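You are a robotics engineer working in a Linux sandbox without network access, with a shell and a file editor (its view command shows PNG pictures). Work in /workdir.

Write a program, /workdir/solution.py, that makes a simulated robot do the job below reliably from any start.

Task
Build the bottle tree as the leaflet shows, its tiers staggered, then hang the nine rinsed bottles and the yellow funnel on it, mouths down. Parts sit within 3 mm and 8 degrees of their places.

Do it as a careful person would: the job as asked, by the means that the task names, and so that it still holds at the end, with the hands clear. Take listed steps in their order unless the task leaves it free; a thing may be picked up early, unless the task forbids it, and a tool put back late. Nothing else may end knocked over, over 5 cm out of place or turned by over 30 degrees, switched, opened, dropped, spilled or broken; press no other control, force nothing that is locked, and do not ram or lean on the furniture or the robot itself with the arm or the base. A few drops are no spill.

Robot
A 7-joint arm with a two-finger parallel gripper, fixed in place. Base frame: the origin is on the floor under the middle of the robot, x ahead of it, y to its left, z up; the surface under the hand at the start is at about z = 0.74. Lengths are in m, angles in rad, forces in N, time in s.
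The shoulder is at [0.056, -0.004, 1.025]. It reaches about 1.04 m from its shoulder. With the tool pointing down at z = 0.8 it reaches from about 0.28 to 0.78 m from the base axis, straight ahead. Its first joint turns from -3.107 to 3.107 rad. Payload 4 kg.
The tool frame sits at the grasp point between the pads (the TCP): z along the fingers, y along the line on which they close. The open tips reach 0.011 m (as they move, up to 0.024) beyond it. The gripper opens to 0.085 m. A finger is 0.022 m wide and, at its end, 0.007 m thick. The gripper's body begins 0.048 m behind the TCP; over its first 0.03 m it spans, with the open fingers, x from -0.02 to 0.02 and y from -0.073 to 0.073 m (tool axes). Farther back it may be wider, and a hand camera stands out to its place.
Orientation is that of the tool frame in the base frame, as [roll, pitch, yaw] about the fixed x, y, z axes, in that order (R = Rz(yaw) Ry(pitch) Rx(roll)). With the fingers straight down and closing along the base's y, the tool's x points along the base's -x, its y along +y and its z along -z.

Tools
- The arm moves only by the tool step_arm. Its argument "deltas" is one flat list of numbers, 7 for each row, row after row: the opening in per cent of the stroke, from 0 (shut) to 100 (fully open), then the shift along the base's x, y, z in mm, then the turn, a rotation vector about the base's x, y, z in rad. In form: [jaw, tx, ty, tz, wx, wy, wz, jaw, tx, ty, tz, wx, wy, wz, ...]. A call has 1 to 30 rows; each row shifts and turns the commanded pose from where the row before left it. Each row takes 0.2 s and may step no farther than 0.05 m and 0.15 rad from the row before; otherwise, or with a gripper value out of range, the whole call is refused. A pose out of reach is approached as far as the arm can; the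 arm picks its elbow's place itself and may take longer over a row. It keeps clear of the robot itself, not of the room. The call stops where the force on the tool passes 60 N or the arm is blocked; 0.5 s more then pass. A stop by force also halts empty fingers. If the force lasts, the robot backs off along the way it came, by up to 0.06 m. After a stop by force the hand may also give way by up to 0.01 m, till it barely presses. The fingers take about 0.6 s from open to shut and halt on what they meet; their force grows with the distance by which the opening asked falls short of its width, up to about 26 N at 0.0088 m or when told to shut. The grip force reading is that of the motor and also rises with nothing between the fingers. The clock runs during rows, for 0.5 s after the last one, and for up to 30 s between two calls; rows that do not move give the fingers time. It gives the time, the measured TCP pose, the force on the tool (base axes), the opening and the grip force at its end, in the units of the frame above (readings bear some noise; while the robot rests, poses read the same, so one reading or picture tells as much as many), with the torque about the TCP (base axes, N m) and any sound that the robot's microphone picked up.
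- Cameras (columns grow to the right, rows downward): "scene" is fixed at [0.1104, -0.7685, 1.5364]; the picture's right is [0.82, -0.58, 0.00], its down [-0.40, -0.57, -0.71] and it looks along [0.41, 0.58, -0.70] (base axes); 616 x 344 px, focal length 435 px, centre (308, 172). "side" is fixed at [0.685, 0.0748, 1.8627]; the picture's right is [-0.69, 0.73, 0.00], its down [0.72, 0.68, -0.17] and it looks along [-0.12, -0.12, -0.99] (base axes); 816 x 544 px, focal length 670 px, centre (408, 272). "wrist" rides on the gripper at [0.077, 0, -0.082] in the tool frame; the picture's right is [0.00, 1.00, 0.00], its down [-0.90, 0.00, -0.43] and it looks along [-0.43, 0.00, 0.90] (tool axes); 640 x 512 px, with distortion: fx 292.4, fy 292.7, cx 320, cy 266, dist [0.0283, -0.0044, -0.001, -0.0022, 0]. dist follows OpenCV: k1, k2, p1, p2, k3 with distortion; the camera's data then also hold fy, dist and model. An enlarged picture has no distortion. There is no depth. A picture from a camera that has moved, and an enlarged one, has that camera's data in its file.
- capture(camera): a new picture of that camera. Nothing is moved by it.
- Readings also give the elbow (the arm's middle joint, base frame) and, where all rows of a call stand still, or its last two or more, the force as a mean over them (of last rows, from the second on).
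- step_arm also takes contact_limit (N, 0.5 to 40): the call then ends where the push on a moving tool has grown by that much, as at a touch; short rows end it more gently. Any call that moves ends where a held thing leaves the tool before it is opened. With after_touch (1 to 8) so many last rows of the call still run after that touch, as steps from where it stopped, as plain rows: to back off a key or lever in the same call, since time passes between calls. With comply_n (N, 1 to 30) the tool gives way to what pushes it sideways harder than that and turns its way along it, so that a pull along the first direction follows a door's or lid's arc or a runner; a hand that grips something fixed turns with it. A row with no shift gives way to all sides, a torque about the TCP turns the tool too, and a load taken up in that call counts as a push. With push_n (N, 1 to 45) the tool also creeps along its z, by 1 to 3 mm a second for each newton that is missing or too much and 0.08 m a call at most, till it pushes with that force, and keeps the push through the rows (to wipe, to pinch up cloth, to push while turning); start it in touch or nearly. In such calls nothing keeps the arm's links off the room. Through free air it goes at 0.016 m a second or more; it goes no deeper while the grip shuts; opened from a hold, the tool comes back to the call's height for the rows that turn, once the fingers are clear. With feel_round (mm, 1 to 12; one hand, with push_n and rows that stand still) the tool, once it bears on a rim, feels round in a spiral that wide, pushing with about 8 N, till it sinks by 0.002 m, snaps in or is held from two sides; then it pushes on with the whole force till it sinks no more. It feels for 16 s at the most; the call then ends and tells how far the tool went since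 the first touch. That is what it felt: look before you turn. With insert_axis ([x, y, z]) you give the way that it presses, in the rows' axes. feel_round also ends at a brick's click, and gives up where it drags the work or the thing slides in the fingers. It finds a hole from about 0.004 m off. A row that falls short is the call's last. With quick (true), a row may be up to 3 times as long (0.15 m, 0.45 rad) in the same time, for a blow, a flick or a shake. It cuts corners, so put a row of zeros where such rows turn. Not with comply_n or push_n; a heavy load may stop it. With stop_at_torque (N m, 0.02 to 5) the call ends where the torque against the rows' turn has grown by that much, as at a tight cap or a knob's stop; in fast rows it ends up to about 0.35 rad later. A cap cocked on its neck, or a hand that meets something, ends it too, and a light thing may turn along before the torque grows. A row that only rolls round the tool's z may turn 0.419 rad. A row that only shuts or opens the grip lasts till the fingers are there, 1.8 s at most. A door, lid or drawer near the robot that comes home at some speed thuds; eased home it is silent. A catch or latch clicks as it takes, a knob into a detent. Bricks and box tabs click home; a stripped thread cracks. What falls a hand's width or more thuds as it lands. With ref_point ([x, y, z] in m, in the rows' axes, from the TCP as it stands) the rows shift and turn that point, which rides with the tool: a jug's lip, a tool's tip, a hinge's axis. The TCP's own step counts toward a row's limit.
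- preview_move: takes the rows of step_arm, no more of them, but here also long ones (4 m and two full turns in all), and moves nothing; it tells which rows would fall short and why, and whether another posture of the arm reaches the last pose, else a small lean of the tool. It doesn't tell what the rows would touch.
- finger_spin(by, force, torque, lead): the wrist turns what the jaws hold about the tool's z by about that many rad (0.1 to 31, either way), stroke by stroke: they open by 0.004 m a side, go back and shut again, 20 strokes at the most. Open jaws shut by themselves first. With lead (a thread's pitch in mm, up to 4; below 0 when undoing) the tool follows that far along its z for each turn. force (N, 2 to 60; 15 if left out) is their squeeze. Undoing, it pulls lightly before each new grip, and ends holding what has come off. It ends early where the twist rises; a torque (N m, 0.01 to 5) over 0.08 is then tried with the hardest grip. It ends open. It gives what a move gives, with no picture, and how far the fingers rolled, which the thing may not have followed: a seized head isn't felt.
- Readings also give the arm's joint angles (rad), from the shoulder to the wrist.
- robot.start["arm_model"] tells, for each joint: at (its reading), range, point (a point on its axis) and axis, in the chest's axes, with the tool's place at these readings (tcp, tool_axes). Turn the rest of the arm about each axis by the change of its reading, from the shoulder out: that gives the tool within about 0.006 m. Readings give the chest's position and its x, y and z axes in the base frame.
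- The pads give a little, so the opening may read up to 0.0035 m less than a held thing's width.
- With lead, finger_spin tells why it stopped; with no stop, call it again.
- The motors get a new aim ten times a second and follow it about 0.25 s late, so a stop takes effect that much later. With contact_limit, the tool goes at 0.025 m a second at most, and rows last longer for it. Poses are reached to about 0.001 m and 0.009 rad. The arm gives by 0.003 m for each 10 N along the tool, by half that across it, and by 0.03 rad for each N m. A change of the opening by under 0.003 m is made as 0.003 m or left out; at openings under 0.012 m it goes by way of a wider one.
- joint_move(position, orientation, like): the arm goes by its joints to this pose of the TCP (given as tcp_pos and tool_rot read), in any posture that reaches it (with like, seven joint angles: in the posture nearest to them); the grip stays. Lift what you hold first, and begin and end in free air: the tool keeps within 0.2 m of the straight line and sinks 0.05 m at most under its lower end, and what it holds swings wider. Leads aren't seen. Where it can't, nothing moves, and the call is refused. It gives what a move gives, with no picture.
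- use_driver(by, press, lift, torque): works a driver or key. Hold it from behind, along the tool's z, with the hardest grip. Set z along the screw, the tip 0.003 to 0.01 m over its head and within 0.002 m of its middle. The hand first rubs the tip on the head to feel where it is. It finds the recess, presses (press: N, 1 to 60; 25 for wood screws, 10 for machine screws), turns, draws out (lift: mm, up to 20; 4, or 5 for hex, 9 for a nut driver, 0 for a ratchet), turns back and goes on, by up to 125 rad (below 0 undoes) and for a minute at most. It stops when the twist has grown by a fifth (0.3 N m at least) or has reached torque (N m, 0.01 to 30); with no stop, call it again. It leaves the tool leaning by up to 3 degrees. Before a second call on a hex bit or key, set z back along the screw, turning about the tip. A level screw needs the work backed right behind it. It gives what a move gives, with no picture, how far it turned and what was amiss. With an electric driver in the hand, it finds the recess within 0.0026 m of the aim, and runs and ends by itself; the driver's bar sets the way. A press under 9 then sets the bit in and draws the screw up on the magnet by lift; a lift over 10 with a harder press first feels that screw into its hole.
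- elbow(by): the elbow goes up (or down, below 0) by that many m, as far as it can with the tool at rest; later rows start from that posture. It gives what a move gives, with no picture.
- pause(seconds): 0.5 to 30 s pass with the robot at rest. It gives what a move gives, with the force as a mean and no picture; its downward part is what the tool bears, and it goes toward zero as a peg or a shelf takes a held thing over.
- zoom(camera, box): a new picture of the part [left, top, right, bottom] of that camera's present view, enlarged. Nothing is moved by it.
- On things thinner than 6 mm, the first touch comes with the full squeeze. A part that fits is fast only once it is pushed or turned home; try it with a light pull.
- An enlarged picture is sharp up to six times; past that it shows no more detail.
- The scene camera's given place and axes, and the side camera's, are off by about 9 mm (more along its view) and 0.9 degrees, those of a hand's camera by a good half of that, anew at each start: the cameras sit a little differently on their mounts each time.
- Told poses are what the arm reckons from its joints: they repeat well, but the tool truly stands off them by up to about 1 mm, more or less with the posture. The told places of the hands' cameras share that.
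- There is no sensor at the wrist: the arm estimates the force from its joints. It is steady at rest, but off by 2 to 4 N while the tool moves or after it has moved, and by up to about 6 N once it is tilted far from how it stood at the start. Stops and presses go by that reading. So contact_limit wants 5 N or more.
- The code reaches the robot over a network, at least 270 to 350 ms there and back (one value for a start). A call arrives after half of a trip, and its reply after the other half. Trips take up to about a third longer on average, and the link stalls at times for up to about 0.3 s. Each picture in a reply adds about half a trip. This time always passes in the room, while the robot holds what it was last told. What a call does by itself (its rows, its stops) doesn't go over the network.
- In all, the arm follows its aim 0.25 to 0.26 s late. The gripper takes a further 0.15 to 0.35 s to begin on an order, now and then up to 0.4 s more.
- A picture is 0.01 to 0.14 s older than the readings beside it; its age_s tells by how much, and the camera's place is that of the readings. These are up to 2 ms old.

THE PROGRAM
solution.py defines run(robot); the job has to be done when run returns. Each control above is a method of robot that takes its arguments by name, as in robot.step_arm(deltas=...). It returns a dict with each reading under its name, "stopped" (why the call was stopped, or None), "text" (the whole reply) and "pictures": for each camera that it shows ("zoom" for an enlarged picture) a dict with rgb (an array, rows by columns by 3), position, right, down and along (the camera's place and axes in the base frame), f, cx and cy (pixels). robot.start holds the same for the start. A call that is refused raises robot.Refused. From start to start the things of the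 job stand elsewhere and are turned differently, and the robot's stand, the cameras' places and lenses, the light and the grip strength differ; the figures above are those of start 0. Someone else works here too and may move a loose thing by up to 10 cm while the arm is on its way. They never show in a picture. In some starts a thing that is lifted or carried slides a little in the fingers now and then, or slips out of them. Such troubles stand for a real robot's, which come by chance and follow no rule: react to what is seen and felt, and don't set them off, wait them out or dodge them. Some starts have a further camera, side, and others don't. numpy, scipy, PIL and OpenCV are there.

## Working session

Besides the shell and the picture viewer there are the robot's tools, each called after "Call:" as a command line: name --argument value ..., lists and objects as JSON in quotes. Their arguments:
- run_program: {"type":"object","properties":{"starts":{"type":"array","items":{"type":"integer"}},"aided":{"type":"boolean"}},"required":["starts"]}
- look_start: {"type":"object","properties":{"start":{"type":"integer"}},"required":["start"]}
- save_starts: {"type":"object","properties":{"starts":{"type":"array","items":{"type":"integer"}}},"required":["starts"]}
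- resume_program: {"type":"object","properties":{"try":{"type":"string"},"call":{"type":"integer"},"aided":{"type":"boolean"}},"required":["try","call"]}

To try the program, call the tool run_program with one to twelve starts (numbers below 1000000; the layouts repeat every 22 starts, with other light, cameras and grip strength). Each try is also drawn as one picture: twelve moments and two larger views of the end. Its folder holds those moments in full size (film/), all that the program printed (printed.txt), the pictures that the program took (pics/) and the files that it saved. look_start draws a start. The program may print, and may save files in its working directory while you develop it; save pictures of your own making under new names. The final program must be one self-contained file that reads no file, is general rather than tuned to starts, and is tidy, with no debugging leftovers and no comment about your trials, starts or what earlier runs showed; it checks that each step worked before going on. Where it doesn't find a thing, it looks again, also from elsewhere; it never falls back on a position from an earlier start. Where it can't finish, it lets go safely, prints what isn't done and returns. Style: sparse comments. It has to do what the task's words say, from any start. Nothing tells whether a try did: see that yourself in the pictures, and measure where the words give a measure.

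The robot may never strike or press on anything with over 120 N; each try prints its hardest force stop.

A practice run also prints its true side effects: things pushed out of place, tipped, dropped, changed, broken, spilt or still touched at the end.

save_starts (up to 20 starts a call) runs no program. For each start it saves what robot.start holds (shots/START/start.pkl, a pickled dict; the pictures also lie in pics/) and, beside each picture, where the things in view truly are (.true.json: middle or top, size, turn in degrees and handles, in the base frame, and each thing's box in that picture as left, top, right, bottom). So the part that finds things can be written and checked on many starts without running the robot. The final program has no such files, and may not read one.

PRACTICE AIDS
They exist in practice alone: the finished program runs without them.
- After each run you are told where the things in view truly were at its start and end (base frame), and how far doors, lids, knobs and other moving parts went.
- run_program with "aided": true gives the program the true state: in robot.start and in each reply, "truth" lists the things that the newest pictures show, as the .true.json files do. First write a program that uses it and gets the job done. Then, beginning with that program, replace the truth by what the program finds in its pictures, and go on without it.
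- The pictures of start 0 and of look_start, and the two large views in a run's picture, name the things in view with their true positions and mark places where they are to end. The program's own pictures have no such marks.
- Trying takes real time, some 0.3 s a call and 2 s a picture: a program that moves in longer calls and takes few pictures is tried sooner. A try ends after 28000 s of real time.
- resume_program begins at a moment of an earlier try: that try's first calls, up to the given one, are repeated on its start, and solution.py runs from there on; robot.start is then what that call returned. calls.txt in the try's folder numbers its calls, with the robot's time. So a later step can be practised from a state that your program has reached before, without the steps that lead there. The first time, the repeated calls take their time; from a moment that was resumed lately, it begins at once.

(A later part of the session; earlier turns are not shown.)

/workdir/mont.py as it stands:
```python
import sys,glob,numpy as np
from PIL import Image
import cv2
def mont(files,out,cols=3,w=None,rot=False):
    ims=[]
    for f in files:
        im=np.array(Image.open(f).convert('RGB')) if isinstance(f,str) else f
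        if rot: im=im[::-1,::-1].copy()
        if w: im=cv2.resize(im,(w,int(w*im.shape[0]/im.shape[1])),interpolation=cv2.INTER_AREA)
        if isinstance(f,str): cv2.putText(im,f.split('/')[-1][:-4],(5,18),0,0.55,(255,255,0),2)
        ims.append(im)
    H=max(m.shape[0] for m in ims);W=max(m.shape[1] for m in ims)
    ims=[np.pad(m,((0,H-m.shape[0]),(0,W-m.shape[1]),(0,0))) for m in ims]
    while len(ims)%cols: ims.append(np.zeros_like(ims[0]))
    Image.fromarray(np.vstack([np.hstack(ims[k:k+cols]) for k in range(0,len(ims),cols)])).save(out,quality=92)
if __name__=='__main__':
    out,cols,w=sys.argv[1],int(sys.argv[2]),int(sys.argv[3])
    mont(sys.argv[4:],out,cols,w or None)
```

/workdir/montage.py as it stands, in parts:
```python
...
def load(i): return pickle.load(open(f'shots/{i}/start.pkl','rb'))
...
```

View /workdir/pics/leaf.jpg

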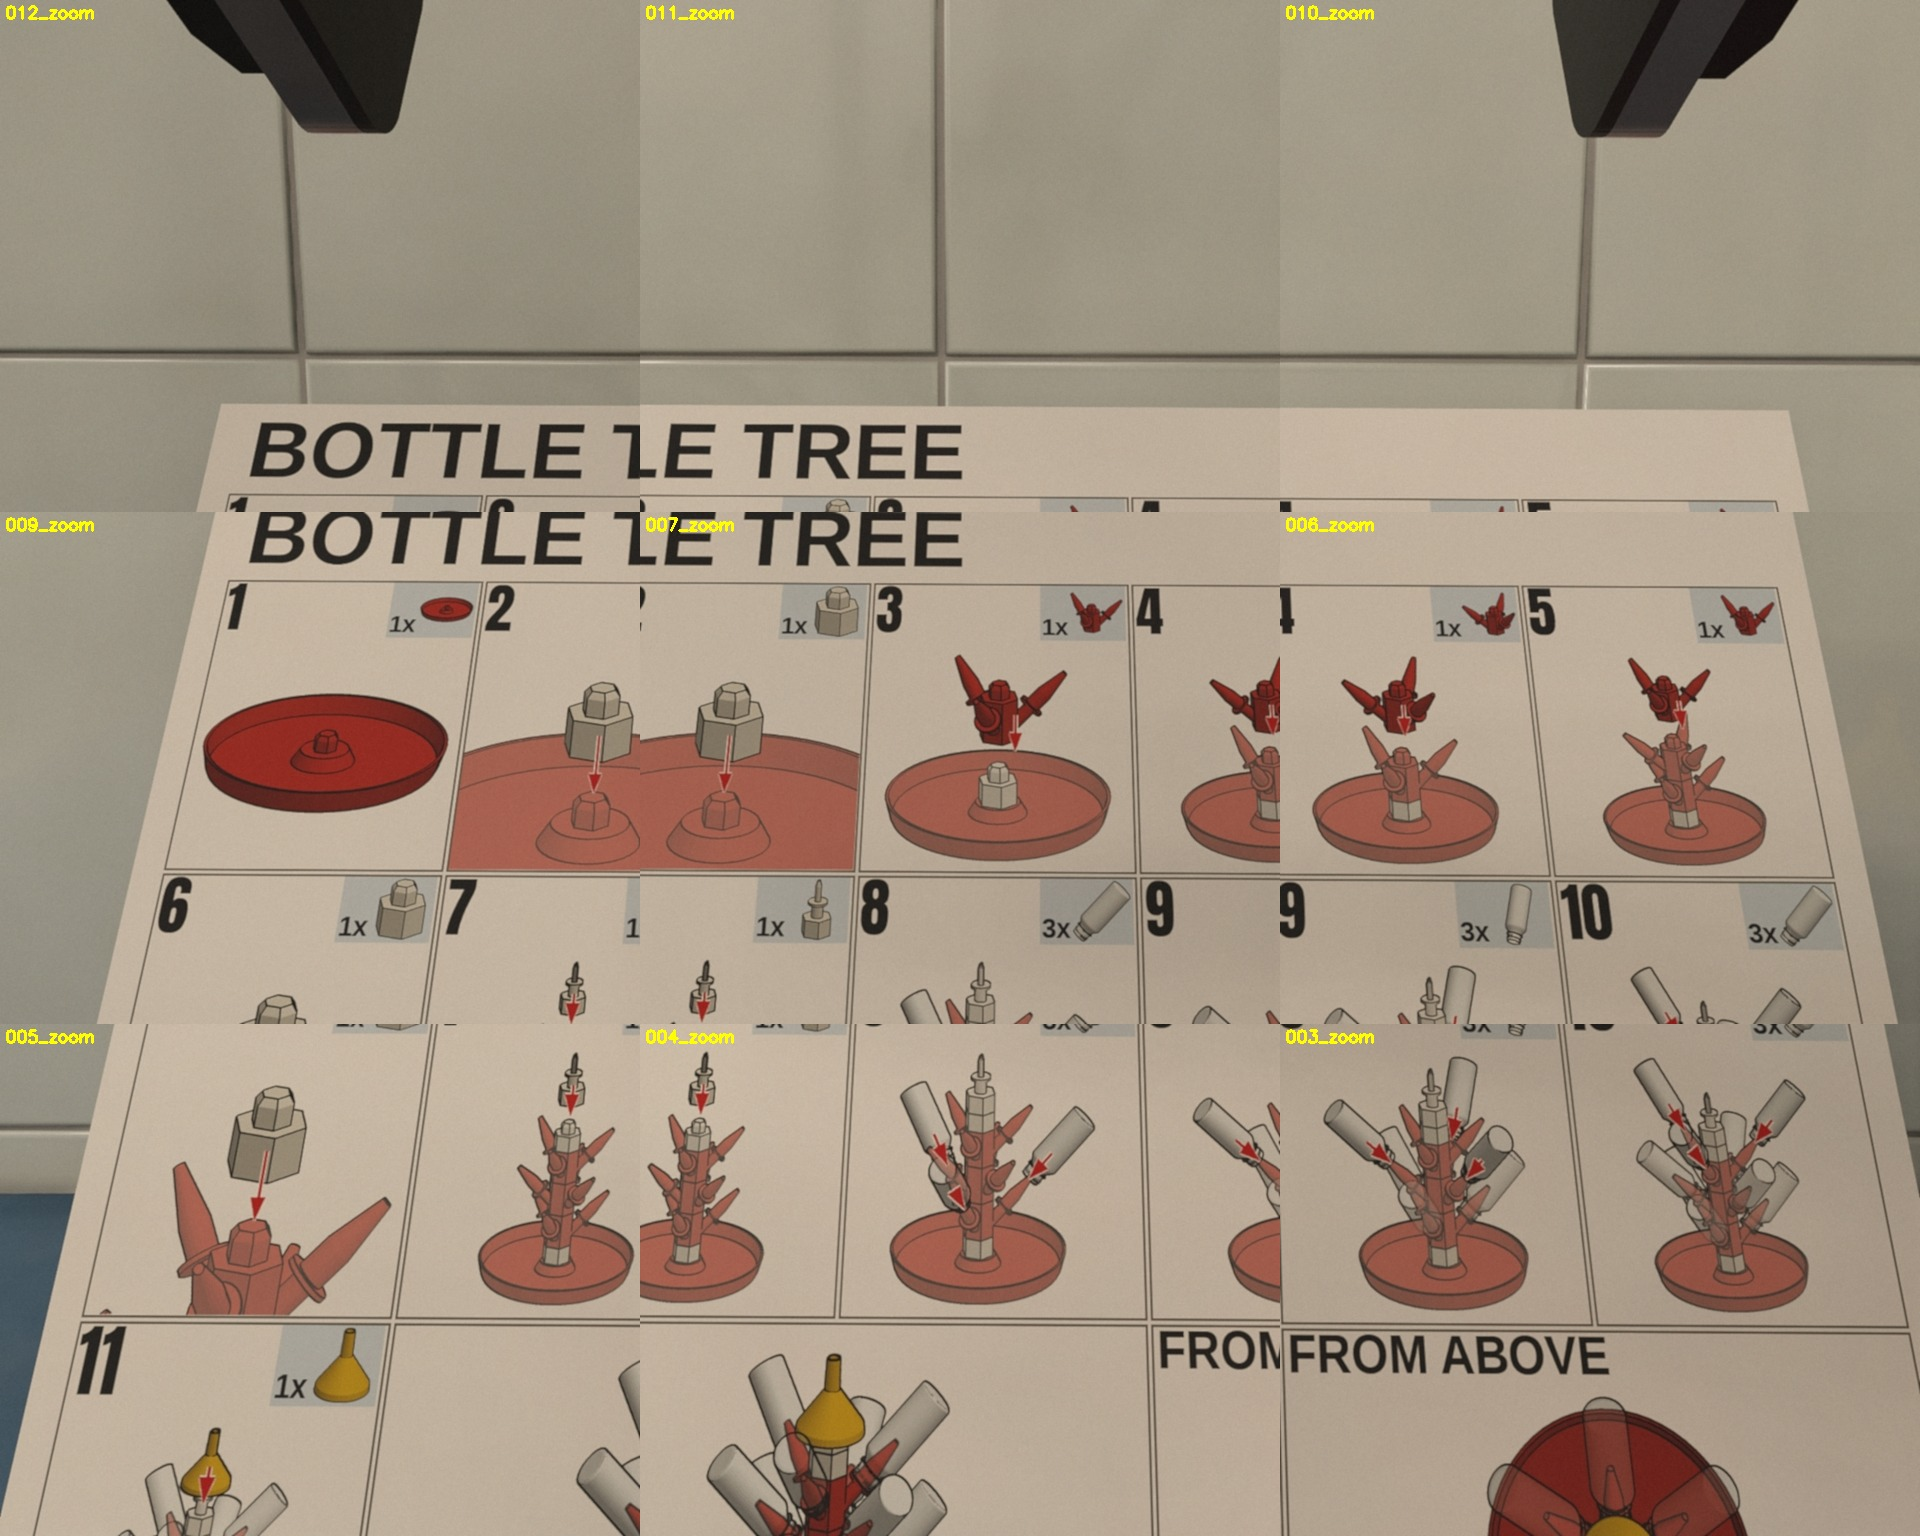

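```bash
cd /workdir; cat > dev/kin.py <<'E'
import numpy as np, cv2
from scipy.spatial.transform import Rotation as Rot

def rodr(w): return cv2.Rodrigues(np.asarray(w,float))[0]
def rvec(R): return Rot.from_matrix(R).as_rotvec()
def unit(v):
    v=np.asarray(v,float); return v/np.linalg.norm(v)
def rot_of(r): return Rot.from_euler('xyz', r['tool_rot']).as_matrix()
def down(yaw):
    x=np.array([np.cos(yaw),np.sin(yaw),0]); z=np.array([0,0,-1.])
    return np.column_stack([x,np.cross(z,x),z])
class Kin:
    def __init__(s,start):
        m=start['arm_model']; C=np.array(start['chest axes']).T; c=np.array(start['chest position'])
        s.at=np.array(m['at']); s.lo,s.hi=np.array(m['range']).T
        s.pt=np.array(m['point'])@C.T+c; s.ax=np.array([unit(a) for a in m['axis']])@C.T
        s.tcp=C@np.array(m['tcp'])+c; s.R0=Rot.from_matrix(C@np.array(m['tool_axes']).T).as_matrix()
    def fk(s,q):
        R=np.eye(3); t=np.zeros(3); P=[];A=[]
        for i in range(7):
            p=R@s.pt[i]+t; a=R@s.ax[i]; P.append(p);A.append(a)
            D=rodr(a*(q[i]-s.at[i])); R=D@R; t=D@(t-p)+p
        return R@s.tcp+t,R@s.R0,np.array(P),np.array(A)
    def ik(s,p,R,q,n=60):
        q=np.array(q,float)
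        for _ in range(n):
            pp,RR,P,A=s.fk(q); e=np.r_[p-pp,0.3*rvec(R@RR.T)]
            if np.abs(e).max()<2e-4: return q
            J=np.vstack([np.cross(A,pp-P).T,0.3*A.T])
            d=J.T@np.linalg.solve(J@J.T+1e-4*np.eye(6),e)
            q=np.clip(q+d*min(1,0.4/np.abs(d).max()),s.lo+0.05,s.hi-0.05)
        return None
E
cat > dev/e2.py <<'E'
import pickle
CAMP=np.array([0.077,0,-0.082])
def view(target,dist,az,el,roll=0):
    # camera looks at target from azimuth az, elevation el; camera on the upper side of the hand
    d=-np.array([np.cos(az)*np.cos(el),np.sin(az)*np.cos(el),np.sin(el)])
    y=np.array([-np.sin(az),np.cos(az),0]); x=np.cross(y,d)
    R=np.column_stack([x,y,d])
    if x[2]<-1e-6 or (abs(x[2])<1e-6 and False): R=R@rodr([0,0,np.pi])
    R=R@rodr([0,0,roll])@rodr([0,0.2,0])
    return np.array(target)-d*dist-R@CAMP,R
def run(robot):
    K=Kin(robot.start); q=np.array(robot.start['joint angles']); out=[]
    rng=np.random.default_rng(0)
    def goto(p,R):
        nonlocal q
        best=None
        for k in range(30):
            s=K.ik(p,R,q+rng.normal(0,0.6 if k else 0,7))
            if s is None: continue
            P=K.fk(s)[2]
            if P[3][2]<1.1: continue
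            c=np.abs(s-q).sum()
            if best is None or c<best[0]: best=(c,s)
        if best is None: print('no ik',p); return None
        try: r=robot.joint_move(position=list(map(float,p)),orientation=list(map(float,Rot.from_matrix(R).as_euler('xyz'))),like=list(map(float,best[1])))
        except robot.Refused as e: print('refused',e); return None
        q=np.array(r['joint angles']); print(r['time_s'],r['stopped'],np.round(best[1],2),q,np.round(K.fk(q)[0]-r['tcp_pos'],4)); return r
    def up():
        p,R,_,_=K.fk(q); robot.step_arm(deltas=[100,0,0,40,0,0,0]*3)
    T=[('dish',[0.63,-0.112,0.765],0.04,[(3.14,1.57),(3.14,0.8),(1.57,0.8),(-1.57,1.1)]),
       ('spacer',[0.41,-0.103,0.76],0.035,[(3.14,1.57),(1.57,0.6),(0.8,1.0)]),
       ('spike',[0.337,-0.22,0.778],0.05,[(3.14,1.57),(1.9,0.5)]),
       ('tier',[0.522,-0.519,0.776],0.08,[(3.14,1.57),(3.14,0.6),(-2.2,0.5),(2.3,1.0)]),
       ('funnel',[0.69,-0.535,0.775],0.065,[(3.14,1.1),(3.14,0.55)]),
       ('bottle',[0.439,0.265,0.763],0.07,[(3.14,1.57),(3.14,0.8),(1.57,0.8)])]
    for name,t,size,views in T:
        for az,el in views:
            p,R=view(t,0.22,az,el)
            r=goto(p,R)
            if r is None: continue
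            a=robot.capture(camera='wrist')['pictures']['wrist']
            v=np.array(t)-a['position']; z=v@a['along']; u=a['cx']+a['f']*(v@a['right'])/z; w=a['cy']+a['f']*(v@a['down'])/z
            h=size*a['f']/z
            b=robot.zoom(camera='wrist',box=[int(u-h*1.25),int(w-h),int(u+h*1.25),int(w+h)])['pictures']['zoom']
            out.append((name,{k:v for k,v in r.items() if k!='pictures'},a,b))
            up()
    pickle.dump(out,open('views.pkl','wb'))
E
cat dev/kin.py dev/e2.py > solution.py
```

```text
(no output)
```

Call:
run_program --starts '[0]'

```text
start 0: the program ran to its end; ended at 127 s after 45 calls; force stops 0; side effects: none; picture: runs/005_start0/film.png
truly, at the start (base frame, m): drip dish middle [0.63, -0.112, 0.757], turned 18.0 degrees; white spacer middle [0.408, -0.217, 0.76], turned 111.0 degrees; peg tier middle [0.411, -0.343, 0.776], turned -89.0 degrees; rinsed bottle middle [0.452, 0.126, 0.763], turned -175.0 degrees; rinsed bottle middle [0.439, 0.265, 0.763], turned -175.0 degrees; rinsed bottle middle [0.521, 0.132, 0.763], turned -175.0 degrees; peg tier middle [0.522, -0.519, 0.776], turned -94.0 degrees; rinsed bottle middle [0.507, 0.272, 0.763], turned -175.0 degrees; rinsed bottle middle [0.589, 0.139, 0.763], turned -175.0 degrees; rinsed bottle middle [0.576, 0.278, 0.763], turned -175.0 degrees; peg tier middle [0.72, -0.378, 0.776], turned 119.0 degrees; rinsed bottle middle [0.658, 0.145, 0.763], turned -175.0 degrees; rinsed bottle middle [0.645, 0.285, 0.763], turned -175.0 degrees; rinsed bottle middle [0.727, 0.152, 0.763], turned -175.0 degrees; white spacer middle [0.41, -0.103, 0.76], turned 65.0 degrees; top spike middle [0.337, -0.22, 0.778], turned 126.0 degrees
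truly, at the end (base frame, m): drip dish middle [0.63, -0.112, 0.757], turned 18.0 degrees; white spacer middle [0.408, -0.217, 0.76], turned 111.0 degrees; peg tier middle [0.411, -0.343, 0.776], turned -89.0 degrees; rinsed bottle middle [0.452, 0.126, 0.763], turned -175.0 degrees; rinsed bottle middle [0.439, 0.265, 0.763], turned -175.0 degrees; rinsed bottle middle [0.521, 0.132, 0.763], turned -175.0 degrees; peg tier middle [0.485, -0.615, 0.786], turned -51.0 degrees; rinsed bottle middle [0.507, 0.272, 0.763], turned -175.0 degrees; rinsed bottle middle [0.589, 0.139, 0.763], turned -175.0 degrees; rinsed bottle middle [0.576, 0.278, 0.763], turned -175.0 degrees; peg tier middle [0.72, -0.378, 0.776], turned 119.0 degrees; rinsed bottle middle [0.658, 0.145, 0.763], turned -175.0 degrees; rinsed bottle middle [0.645, 0.285, 0.763], turned -175.0 degrees; rinsed bottle middle [0.727, 0.152, 0.763], turned -175.0 degrees; white spacer middle [0.41, -0.103, 0.76], turned 65.0 degrees; top spike middle [0.337, -0.22, 0.778], turned 126.0 degrees
8.7 None [-0.75  0.69 -0.81  1.68  0.64  0.83 -0.29] [-0.726  0.674 -0.764  1.676  0.59   0.817 -0.255] [ 0.0006  0.0009 -0.0001]
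no ik [ 0.50092474 -0.11179443  0.81296681]
18.7 None [ 0.53  1.18  0.2   1.08  0.68  1.41 -2.28] [ 0.513  1.175  0.159  1.087  0.719  1.426 -2.304] [-0.0002 -0.0002 -0.0003]
33.0 None [-0.45  1.28  0.77  0.58  1.95 -1.93 -0.78] [-0.463  1.283  0.735  0.569  1.972 -1.925 -0.785] [0.0002 0.     0.0003]
42.4 None [ 0.54  1.19  2.1   2.38  2.02 -1.7  -1.2 ] [ 0.576  1.119  2.039  2.377  2.021 -1.6   -1.244] [ 0.0003 -0.0001 -0.0001]
no ik [0.41010833 0.033032   0.78136734]
53.8 None [ 0.73  1.28  1.19  1.28  2.69 -1.6   1.16] [ 0.73   1.267  1.176  1.285  2.707 -1.597  1.145] [-0.      0.0006  0.0005]
63.6 None [ 0.11  0.95  1.93  2.3   2.1  -1.52 -0.88] [ 0.134  0.89   1.89   2.299  2.115 -1.45  -0.923] [0.0004 0.0002 0.    ]
81.1 None [ 1.32  1.36  0.43  2.44 -2.18 -0.55 -0.22] [ 1.293  1.346  0.394  2.436 -2.147 -0.581 -0.26 ] [-0.0001  0.0004 -0.0008]
91.6 None [-1.14  0.9  -0.37  1.   -3.   -1.16 -2.27] [-1.197  0.923 -0.513  0.995 -2.871 -1.169 -2.34 ] [ 0.0005  0.0002 -0.0001]
no ik [ 0.38596813 -0.51878335  0.79736734]
no ik [ 0.44108955 -0.63015664  0.78368005]
no ik [ 0.44406371 -0.43177264  0.848654  ]
97.9 None [-1.34  1.14 -0.82  1.07 -2.91 -0.72 -2.22] [-1.347  1.152 -0.85   1.058 -2.866 -0.733 -2.246] [ 0.0002  0.0008 -0.0004]
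114.0 None [-1.21  1.25 -0.01  1.31  1.47 -1.08 -0.62] [-1.21   1.248  0.     1.312  1.471 -1.08  -0.623] [-0.0001 -0.0001 -0.0005]
123.6 None [ 0.79  0.37 -0.    2.01  0.24  0.64 -0.98] [ 0.787  0.37  -0.01   2.009  0.25   0.634 -0.988] [ 0.0004 -0.0001 -0.0002]
refused it found no way there; nothing moved
no ik [0.43910279 0.39407539 0.81096681]
```

View /workdir/runs/005_start0/film.png

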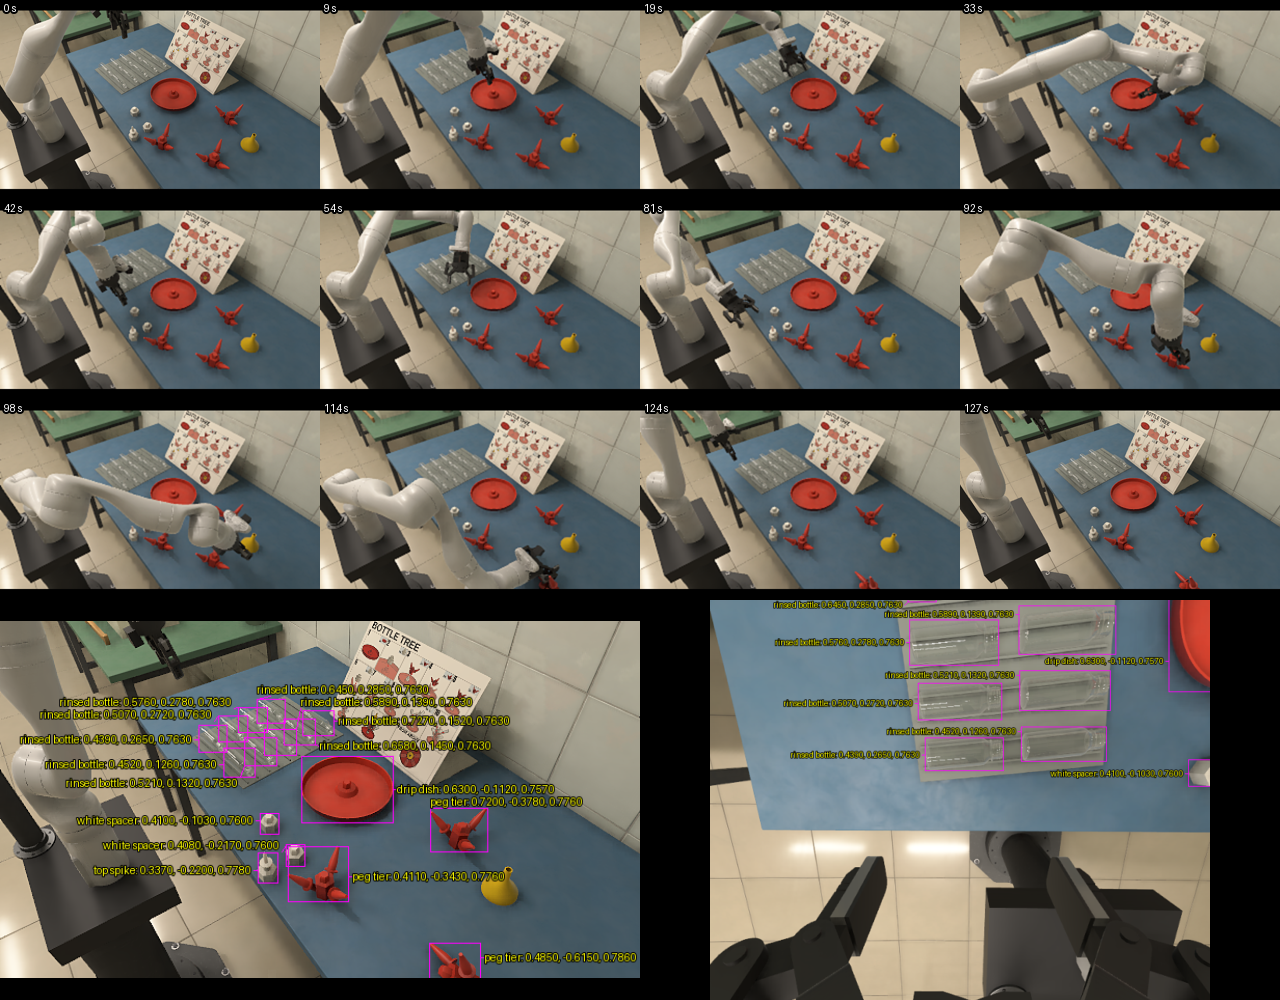

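```bash
cd /workdir; ls runs/005_start0; python3 mont.py pics/a.jpg 4 480 runs/005_start0/pics/*zoom.png
```

```text
calls.txt
film
film.png
pics
printed.txt
solution.py
views.pkl
```

View /workdir/pics/a.jpg

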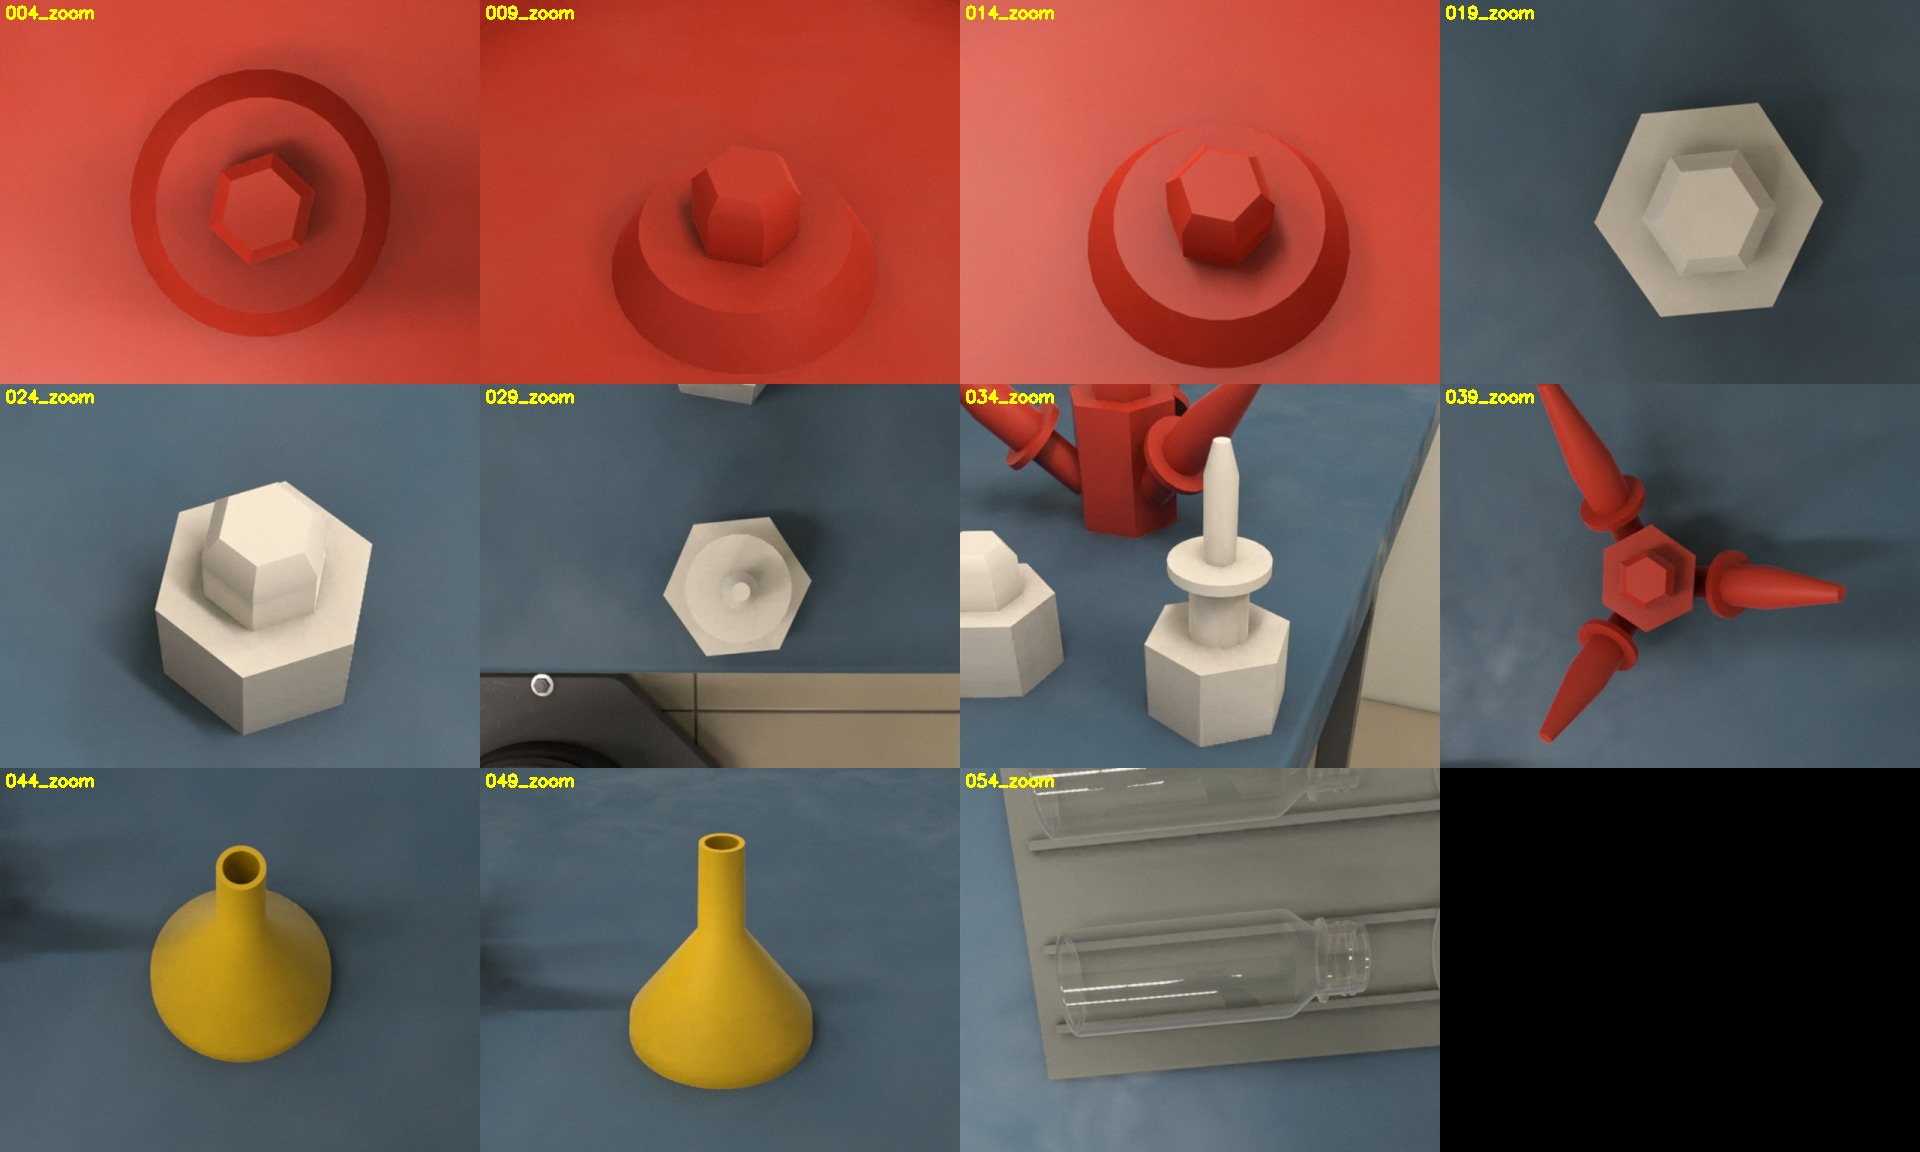

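```bash
cd /workdir; cat > dev/vis.py <<'E'

class View:
    """A picture without distortion and the pose of its camera."""
    def __init__(s,pic,mount=None):
        s.rgb=pic['rgb']; s.f=pic['f']; s.pp=np.array([pic['cx'],pic['cy']])
        s.c0=np.array(pic['position'],float)
        s.R0=Rot.from_matrix(np.column_stack([pic['right'],pic['down'],pic['along']])).as_matrix()
        s.img=cv2.GaussianBlur(np.sqrt(s.rgb.astype(np.float32)+10)*20,(0,0),1.0)
        s.mount(np.zeros(6) if mount is None else mount)
    def mount(s,m):
        s.c=s.c0+s.R0@m[:3]; s.R=s.R0@rodr(m[3:])
    def px(s,X):
        Y=(np.asarray(X)-s.c)@s.R
        return Y[...,:2]/np.maximum(Y[...,2:],1e-3)*s.f+s.pp
    def ray(s,uv):
        uv=np.asarray(uv,float)
        return np.concatenate([(uv-s.pp)/s.f,np.ones(uv.shape[:-1]+(1,))],-1)@s.R.T
    def on_plane(s,uv,z):
        d=s.ray(uv); return s.c+d*((z-s.c[2])/d[...,2:])
    def inside(s,uv,m=3):
        h,w=s.rgb.shape[:2]
        return (uv[...,0]>m)&(uv[...,0]<w-1-m)&(uv[...,1]>m)&(uv[...,1]<h-1-m)

def lathe(profile,sides=0,R=np.eye(3),t=np.zeros(3)):
    """Frusta (R, t, z0, z1, r0, r1, sides) from (z, r) pairs in mm; r of a hexagon is half its width over flats."""
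    P=np.array(profile,float)/1000
    return [(R,t,a[0],b[0],a[1],b[1],sides) for a,b in zip(P,P[1:]) if b[0]>a[0]]
def placed(model,R,t): return [(R@F[0],R@F[1]+t)+F[2:] for F in model]
HEXN=np.array([[np.cos(a),np.sin(a)] for a in np.arange(3)*np.pi/3])
def ring(z,r,sides,n=24):
    if sides: a=(np.arange(6)+0.5)*np.pi/3; r=r/np.cos(np.pi/6)
    else: a=np.arange(n)*2*np.pi/n
    return np.column_stack([r*np.cos(a),r*np.sin(a),np.full(len(a),z)])
def hidden(model,X,eye,eps=0.00015):
    d=eye-X; d/=np.linalg.norm(d,axis=1)[:,None]
    s=np.r_[0.0007,0.0014,np.arange(0.002,0.02,0.001),np.arange(0.02,0.13,0.002)]
    out=np.zeros(len(X),bool)
    for R,t,z0,z1,r0,r1,sides in model:
        o=(X-t)@R; e=d@R; mid=np.array([0,0,(z0+z1)/2])-o
        near=np.linalg.norm(np.cross(mid,e),axis=1)<np.hypot(1.16*max(r0,r1),(z1-z0)/2)
        k=np.flatnonzero(near&~out)
        Y=o[k,None]+s[None,:,None]*e[k,None]
        rho=np.abs(Y[...,:2]@HEXN.T).max(-1) if sides else np.hypot(Y[...,0],Y[...,1])
        z=Y[...,2]
        out[k]=((z>z0-1e-5)&(z<z1+1e-5)&(rho<r0+(r1-r0)*(z-z0)/(z1-z0)-eps)).any(1)
    return out
def edges(model,eye,counts=None,step=0.0015):
    """Points on the creases and outlines of the frusta, with their tangents."""
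    X=[];T=[];used=[]
    def n_for(L):
        used.append(counts[len(used)] if counts else int(np.clip(L/step,1,120))); return used[-1]
    for R,t,z0,z1,r0,r1,sides in model:
        segs=[]
        if sides:
            A,B=ring(z0,r0,6),ring(z1,r1,6)
            segs=[*zip(A,np.roll(A,1,0)),*zip(B,np.roll(B,1,0)),*zip(A,B)]
        else:
            for z,r in ((z0,r0),(z1,r1)):
                C=ring(z,r,0,max(4,n_for(6.28*r)))
                X.append(C@R.T+t); T.append(np.cross([0,0,1],C)/r@R.T)
            e=(eye-t)@R; k=(r0+(r1-r0)*(e[2]-z0)/(z1-z0))/max(np.hypot(e[0],e[1]),1e-6)
            for sg in (1,-1):
                a=np.arctan2(e[1],e[0])+sg*np.arccos(np.clip(k,-1,1)); u=np.array([np.cos(a),np.sin(a)])
                segs.append((np.r_[r0*u,z0],np.r_[r1*u,z1]))
        for a,b in segs:
            n=n_for(np.linalg.norm(b-a)); w=(np.arange(n)[:,None]+1)/(n+1)
            X.append((a+(b-a)*w)@R.T+t); T.append(np.tile(R@unit(b-a),(n,1)))
    return np.vstack(X),np.vstack(T),used
def normals(v,X,T):
    uv=v.px(X); d=v.px(X+T*1e-4)-uv; L=np.linalg.norm(d,axis=1)[:,None]+1e-9
    return uv,d[:,::-1]*[1,-1]/L
def sample(img,uv):
    uv=uv.astype(np.float32)
    return cv2.remap(img,uv[...,0],uv[...,1],cv2.INTER_LINEAR,borderMode=cv2.BORDER_REPLICATE)
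def find_edges(v,uv,n,reach):
    """Offset along each normal to the best colour step within reach pixels, and its strength."""
    s=np.arange(-reach-1,reach+2.0); t=n[:,::-1]*[1,-1]
    P=sum(sample(v.img,uv[:,None]+s[None,:,None]*n[:,None]+k*t[:,None]) for k in (-3,-1.5,0,1.5,3))/5
    g=np.linalg.norm(np.gradient(P,axis=1),axis=2)
    peak=(g[:,1:-1]>=g[:,:-2])&(g[:,1:-1]>=g[:,2:])
    k=(np.sqrt(g[:,1:-1])*peak*np.exp(-0.7*(s[1:-1]/reach)**2)).argmax(1)+1; i=np.arange(len(k))
    a,b,c=g[i,k-1],g[i,k],g[i,k+1]
    return s[k]+np.clip(0.5*(a-c)/np.minimum(a-2*b+c,-1e-6),-1,1),b*peak[i,k-1]
E
cat > meas.py <<'E'
exec(open('dev/kin.py').read()); exec(open('dev/vis.py').read())
import pickle
from PIL import Image
from mont import mont
from scipy.optimize import least_squares
def Rz(a): return rodr([0,0,a])
def draw(v,model,col=(0,255,0),see=True,step=0.001):
    X,T,_=edges(model,v.c,step=step)
    if see: X=X[~hidden(model,X,v.c)]
    im=v.rgb.copy()
    for u in v.px(X):
        if v.inside(u): cv2.circle(im,tuple(np.round(u*8).astype(int)),6,col,-1,cv2.LINE_AA,3)
    return im
def fit(items,x,reaches,prior=None,see=True):
    # items: list of (view, fn(x)->(model, mount))
    x=np.array(x,float); x0=x.copy()
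    for reach in reaches:
        obs=[]
        for v,fn in items:
            M,m=fn(x); v.mount(m); X,T,cnt=edges(M,v.c); uv,n=normals(v,X,T)
            ok=v.inside(uv)&(~hidden(M,X,v.c) if see else True)
            off,g=find_edges(v,uv[ok],n[ok],reach)
            obs.append((cnt,ok,uv[ok]+n[ok]*off[:,None],n[ok],np.clip((g-1.0)/4,0,1)))
        def res(x):
            out=[]
            for (v,fn),(cnt,ok,q,n,w) in zip(items,obs):
                M,m=fn(x); v.mount(m); X=edges(M,v.c,cnt)[0][ok]
                out.append(((v.px(X)-q)*n).sum(1)*w)
            return np.concatenate(out+[(x-x0)/(prior if prior is not None else 1e3)])
        r=least_squares(res,x,loss='cauchy',f_scale=max(0.5,reach/6),x_scale='jac',max_nfev=5); x=r.x
    print('med res',np.median(np.abs(r.fun[np.abs(r.fun)>1e-9])))
    for v,fn in items: v.mount(fn(x)[1])
    return x
E
cat > m1.py <<'E'
exec(open('meas.py').read())
D=pickle.load(open('runs/005_start0/views.pkl','rb'))
V=[View(d[3]) for d in D]
def dish(p): 
    return placed(lathe([(3,p[3]),(p[5],p[4])])+lathe([(p[5],p[6]),(p[7],p[6]),(p[9],p[8])],6),Rz(p[2]),np.array([p[0]/1e3,p[1]/1e3,0.74]))
def spacer(p):
    return placed(lathe([(0,p[3]),(p[4],p[3])],6)+lathe([(p[4],p[5]),(p[6],p[5]),(p[8],p[7])],6),Rz(p[2]),np.array([p[0]/1e3,p[1]/1e3,0.74]))
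x=np.r_[np.zeros(6), 630,-112,np.radians(18),28,23,17,10,28,7.5,34, 410,-103,np.radians(65),18,24,10,34,7.5,40]
mm=np.array([1e-3]*3+[1]*3)
items=[(V[i],lambda x:(dish(x[6:16]),x[:6]*mm)) for i in (0,1,2)]+[(V[i],lambda x:(spacer(x[16:25]),x[:6]*mm)) for i in (3,4)]
mont([draw(v,fn(x)[0]) for v,fn in items],'pics/a.jpg',3,500)
E
python3 m1.py
```

```text
(no output)
```

View /workdir/pics/a.jpg

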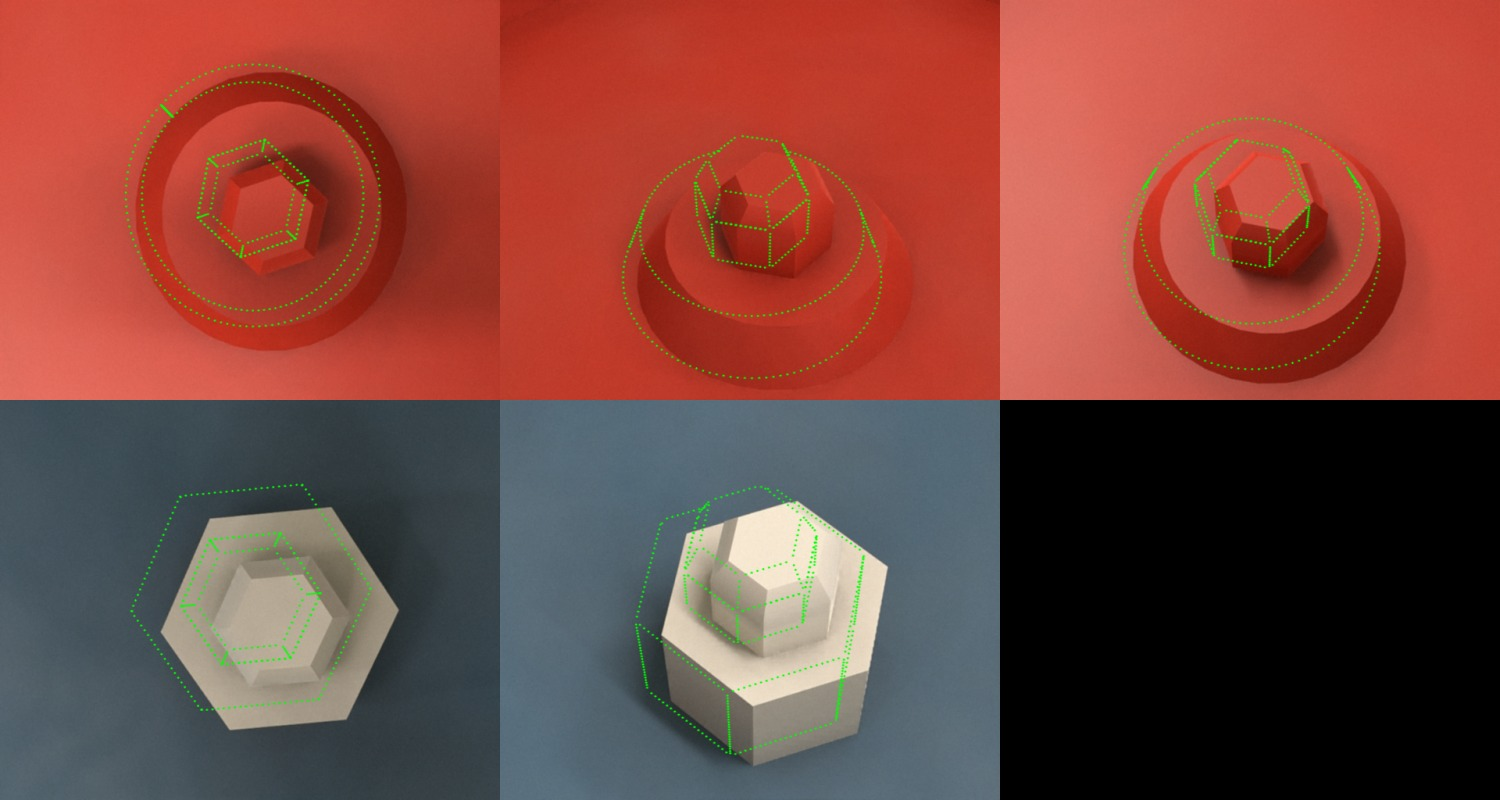

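```bash
cd /workdir; cat >> m1.py <<'E'
np.set_printoptions(precision=3,suppress=True,linewidth=150)
x[:2]=[-4.8,-3.5]; x[9]=30;x[10]=24
pr=np.r_[[5]*3,[0.01]*3,[2,2,0.1]+[2]*7,[2,2,.1]+[0.01]+[2]*4+[0.01]]
x=fit(items,x,[20,14,10,6,4,4],pr)
print(x[:6]);print(x[6:16],np.degrees(x[8]));print(x[16:],np.degrees(x[18]))
def spike(p):
    return placed(lathe([(0,18),(p[3],18)],6)+lathe([(p[3],p[4]),(p[5],p[4]),(p[5],p[6]),(p[7],p[6]),(p[7],p[8]),(p[9],p[8]),(p[11],p[10])]),Rz(p[2]),np.array([p[0]/1e3,p[1]/1e3,0.74]))
def tier(p):
    M=lathe([(0,18),(p[3],18)],6)+lathe([(p[3],10),(p[3]+9,10),(p[3]+15,7.5)],6)
    for k in range(3):
        R=Rz(k*2*np.pi/3)@rodr([0,np.radians(p[4]),0])
        M+=lathe([(15,p[6]),(p[7],p[6]),(p[7],p[8]),(p[9],p[8]),(p[9],p[10]),(p[11],p[10]),(p[13],p[12])],0,R,np.array([0,0,p[5]/1e3]))
    return placed(M,Rz(p[2]),np.array([p[0]/1e3,p[1]/1e3,0.74]))
def funnel(p):
    return placed(lathe([(0,p[2]),(p[3],p[4]),(p[5],p[6]),(p[7],p[8])]),np.eye(3),np.array([p[0]/1e3,p[1]/1e3,0.74]))
m=x[:6]*mm
np.save('m0.npy',m)
for v in V: v.mount(m)
ims=[draw(v,fn(x)[0]) for v,fn in items[1::3]]
y=[337,-220,np.radians(126),22,8,40,14,43,4.5,66,2.5,76]
ims+=[draw(V[6],spike(y))]
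t=[515,-520,np.radians(-94),50,50,0,6,38,13,41,8.5,65,3,95]
ims+=[draw(V[7],tier(t)),draw(V[6],tier([411,-343,np.radians(-89)]+t[3:]))]
f=[690,-535,31,10,31,45,8,75,7.5]
ims+=[draw(V[9],funnel(f))]
mont(ims,'pics/a.jpg',3,None)
E
python3 m1.py
```

```text
Traceback (most recent call last):
  File "/workdir/m1.py", line 15, in <module>
    x=fit(items,x,[20,14,10,6,4,4],pr)
  File "<string>", line 30, in fit
  File "<string>", line 27, in res
IndexError: boolean index did not match indexed array along axis 0; size of axis is 366 but size of corresponding boolean axis is 462
```

View /workdir/pics/a.jpg

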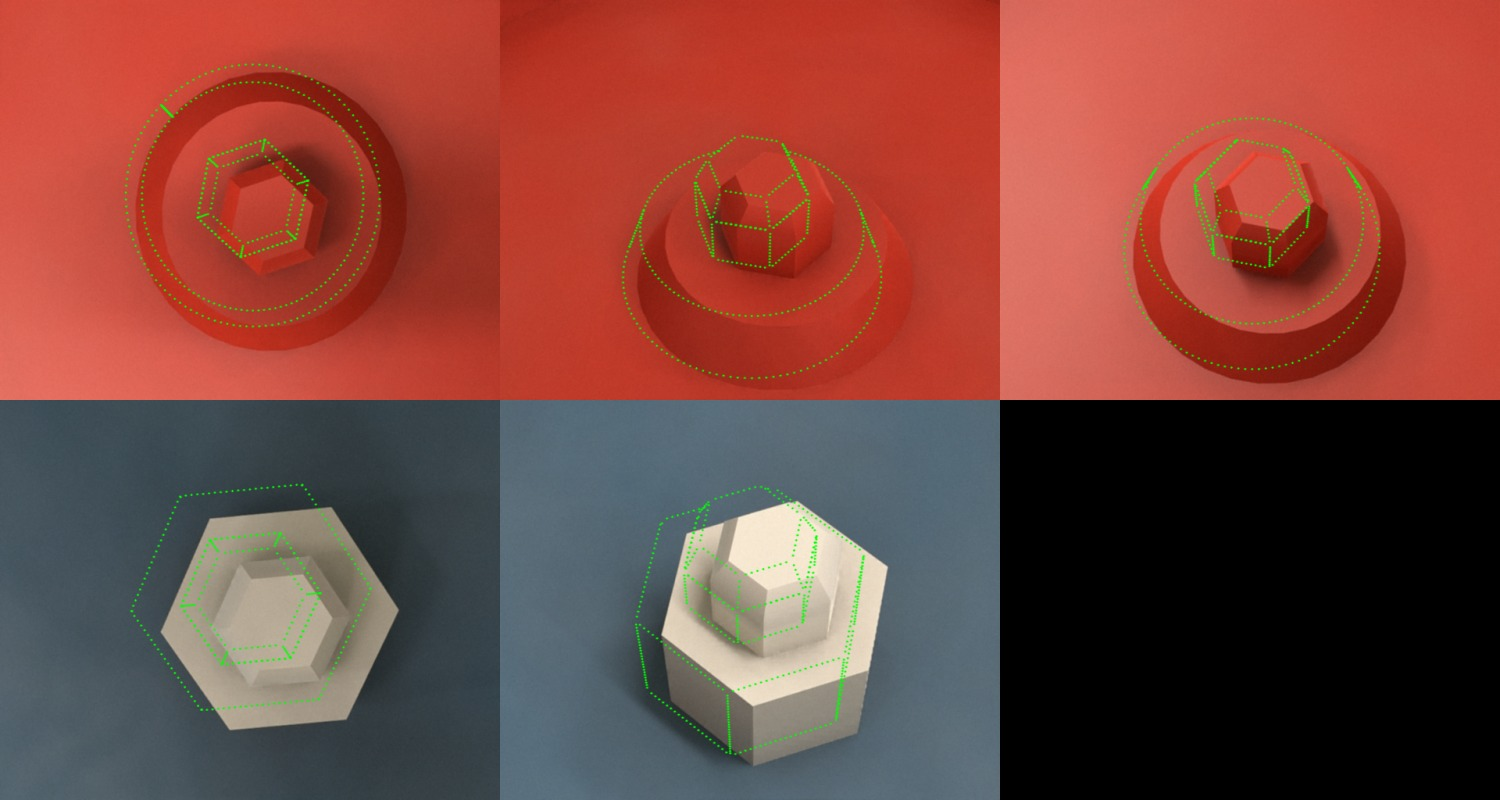

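```bash
cd /workdir; python3 - <<'E'
s=open('meas.py').read()
a=s.index("        r=least_squares"); b=s.index("    for v,fn in items: v.mount(fn")
s=s[:a]+'''        r0=res(x); J=np.column_stack([(res(x+1e-5*e)-r0)/1e-5 for e in np.eye(len(x))]); d=np.zeros(len(x)); sc=max(0.7,reach/4)
        for _ in range(5):
            w=1/(1+((r0+J@d)/sc)**2); w[-len(x):]=30*sc
            d=-np.linalg.solve(J.T@(J*w[:,None]),J.T@(w*r0))
        x=x+d; r=r0+J@d
    print('med res',np.median(np.abs(r[np.abs(r)>1e-9])))
'''+s[b:]
open('meas.py','w').write(s)
E
python3 m1.py
```

```text
med res 0.2758243353023313
[-3.922 -3.062 -1.59  -0.002 -0.002 -0.   ]
[ 629.414 -111.695    0.31    30.08    22.784   18.449   10.011   29.009    7.212   34.44 ] 17.786013085862574
[ 409.422 -103.651    1.134   18.      24.03    10.031   35.041    7.198   40.   ] 64.95337325803594
```

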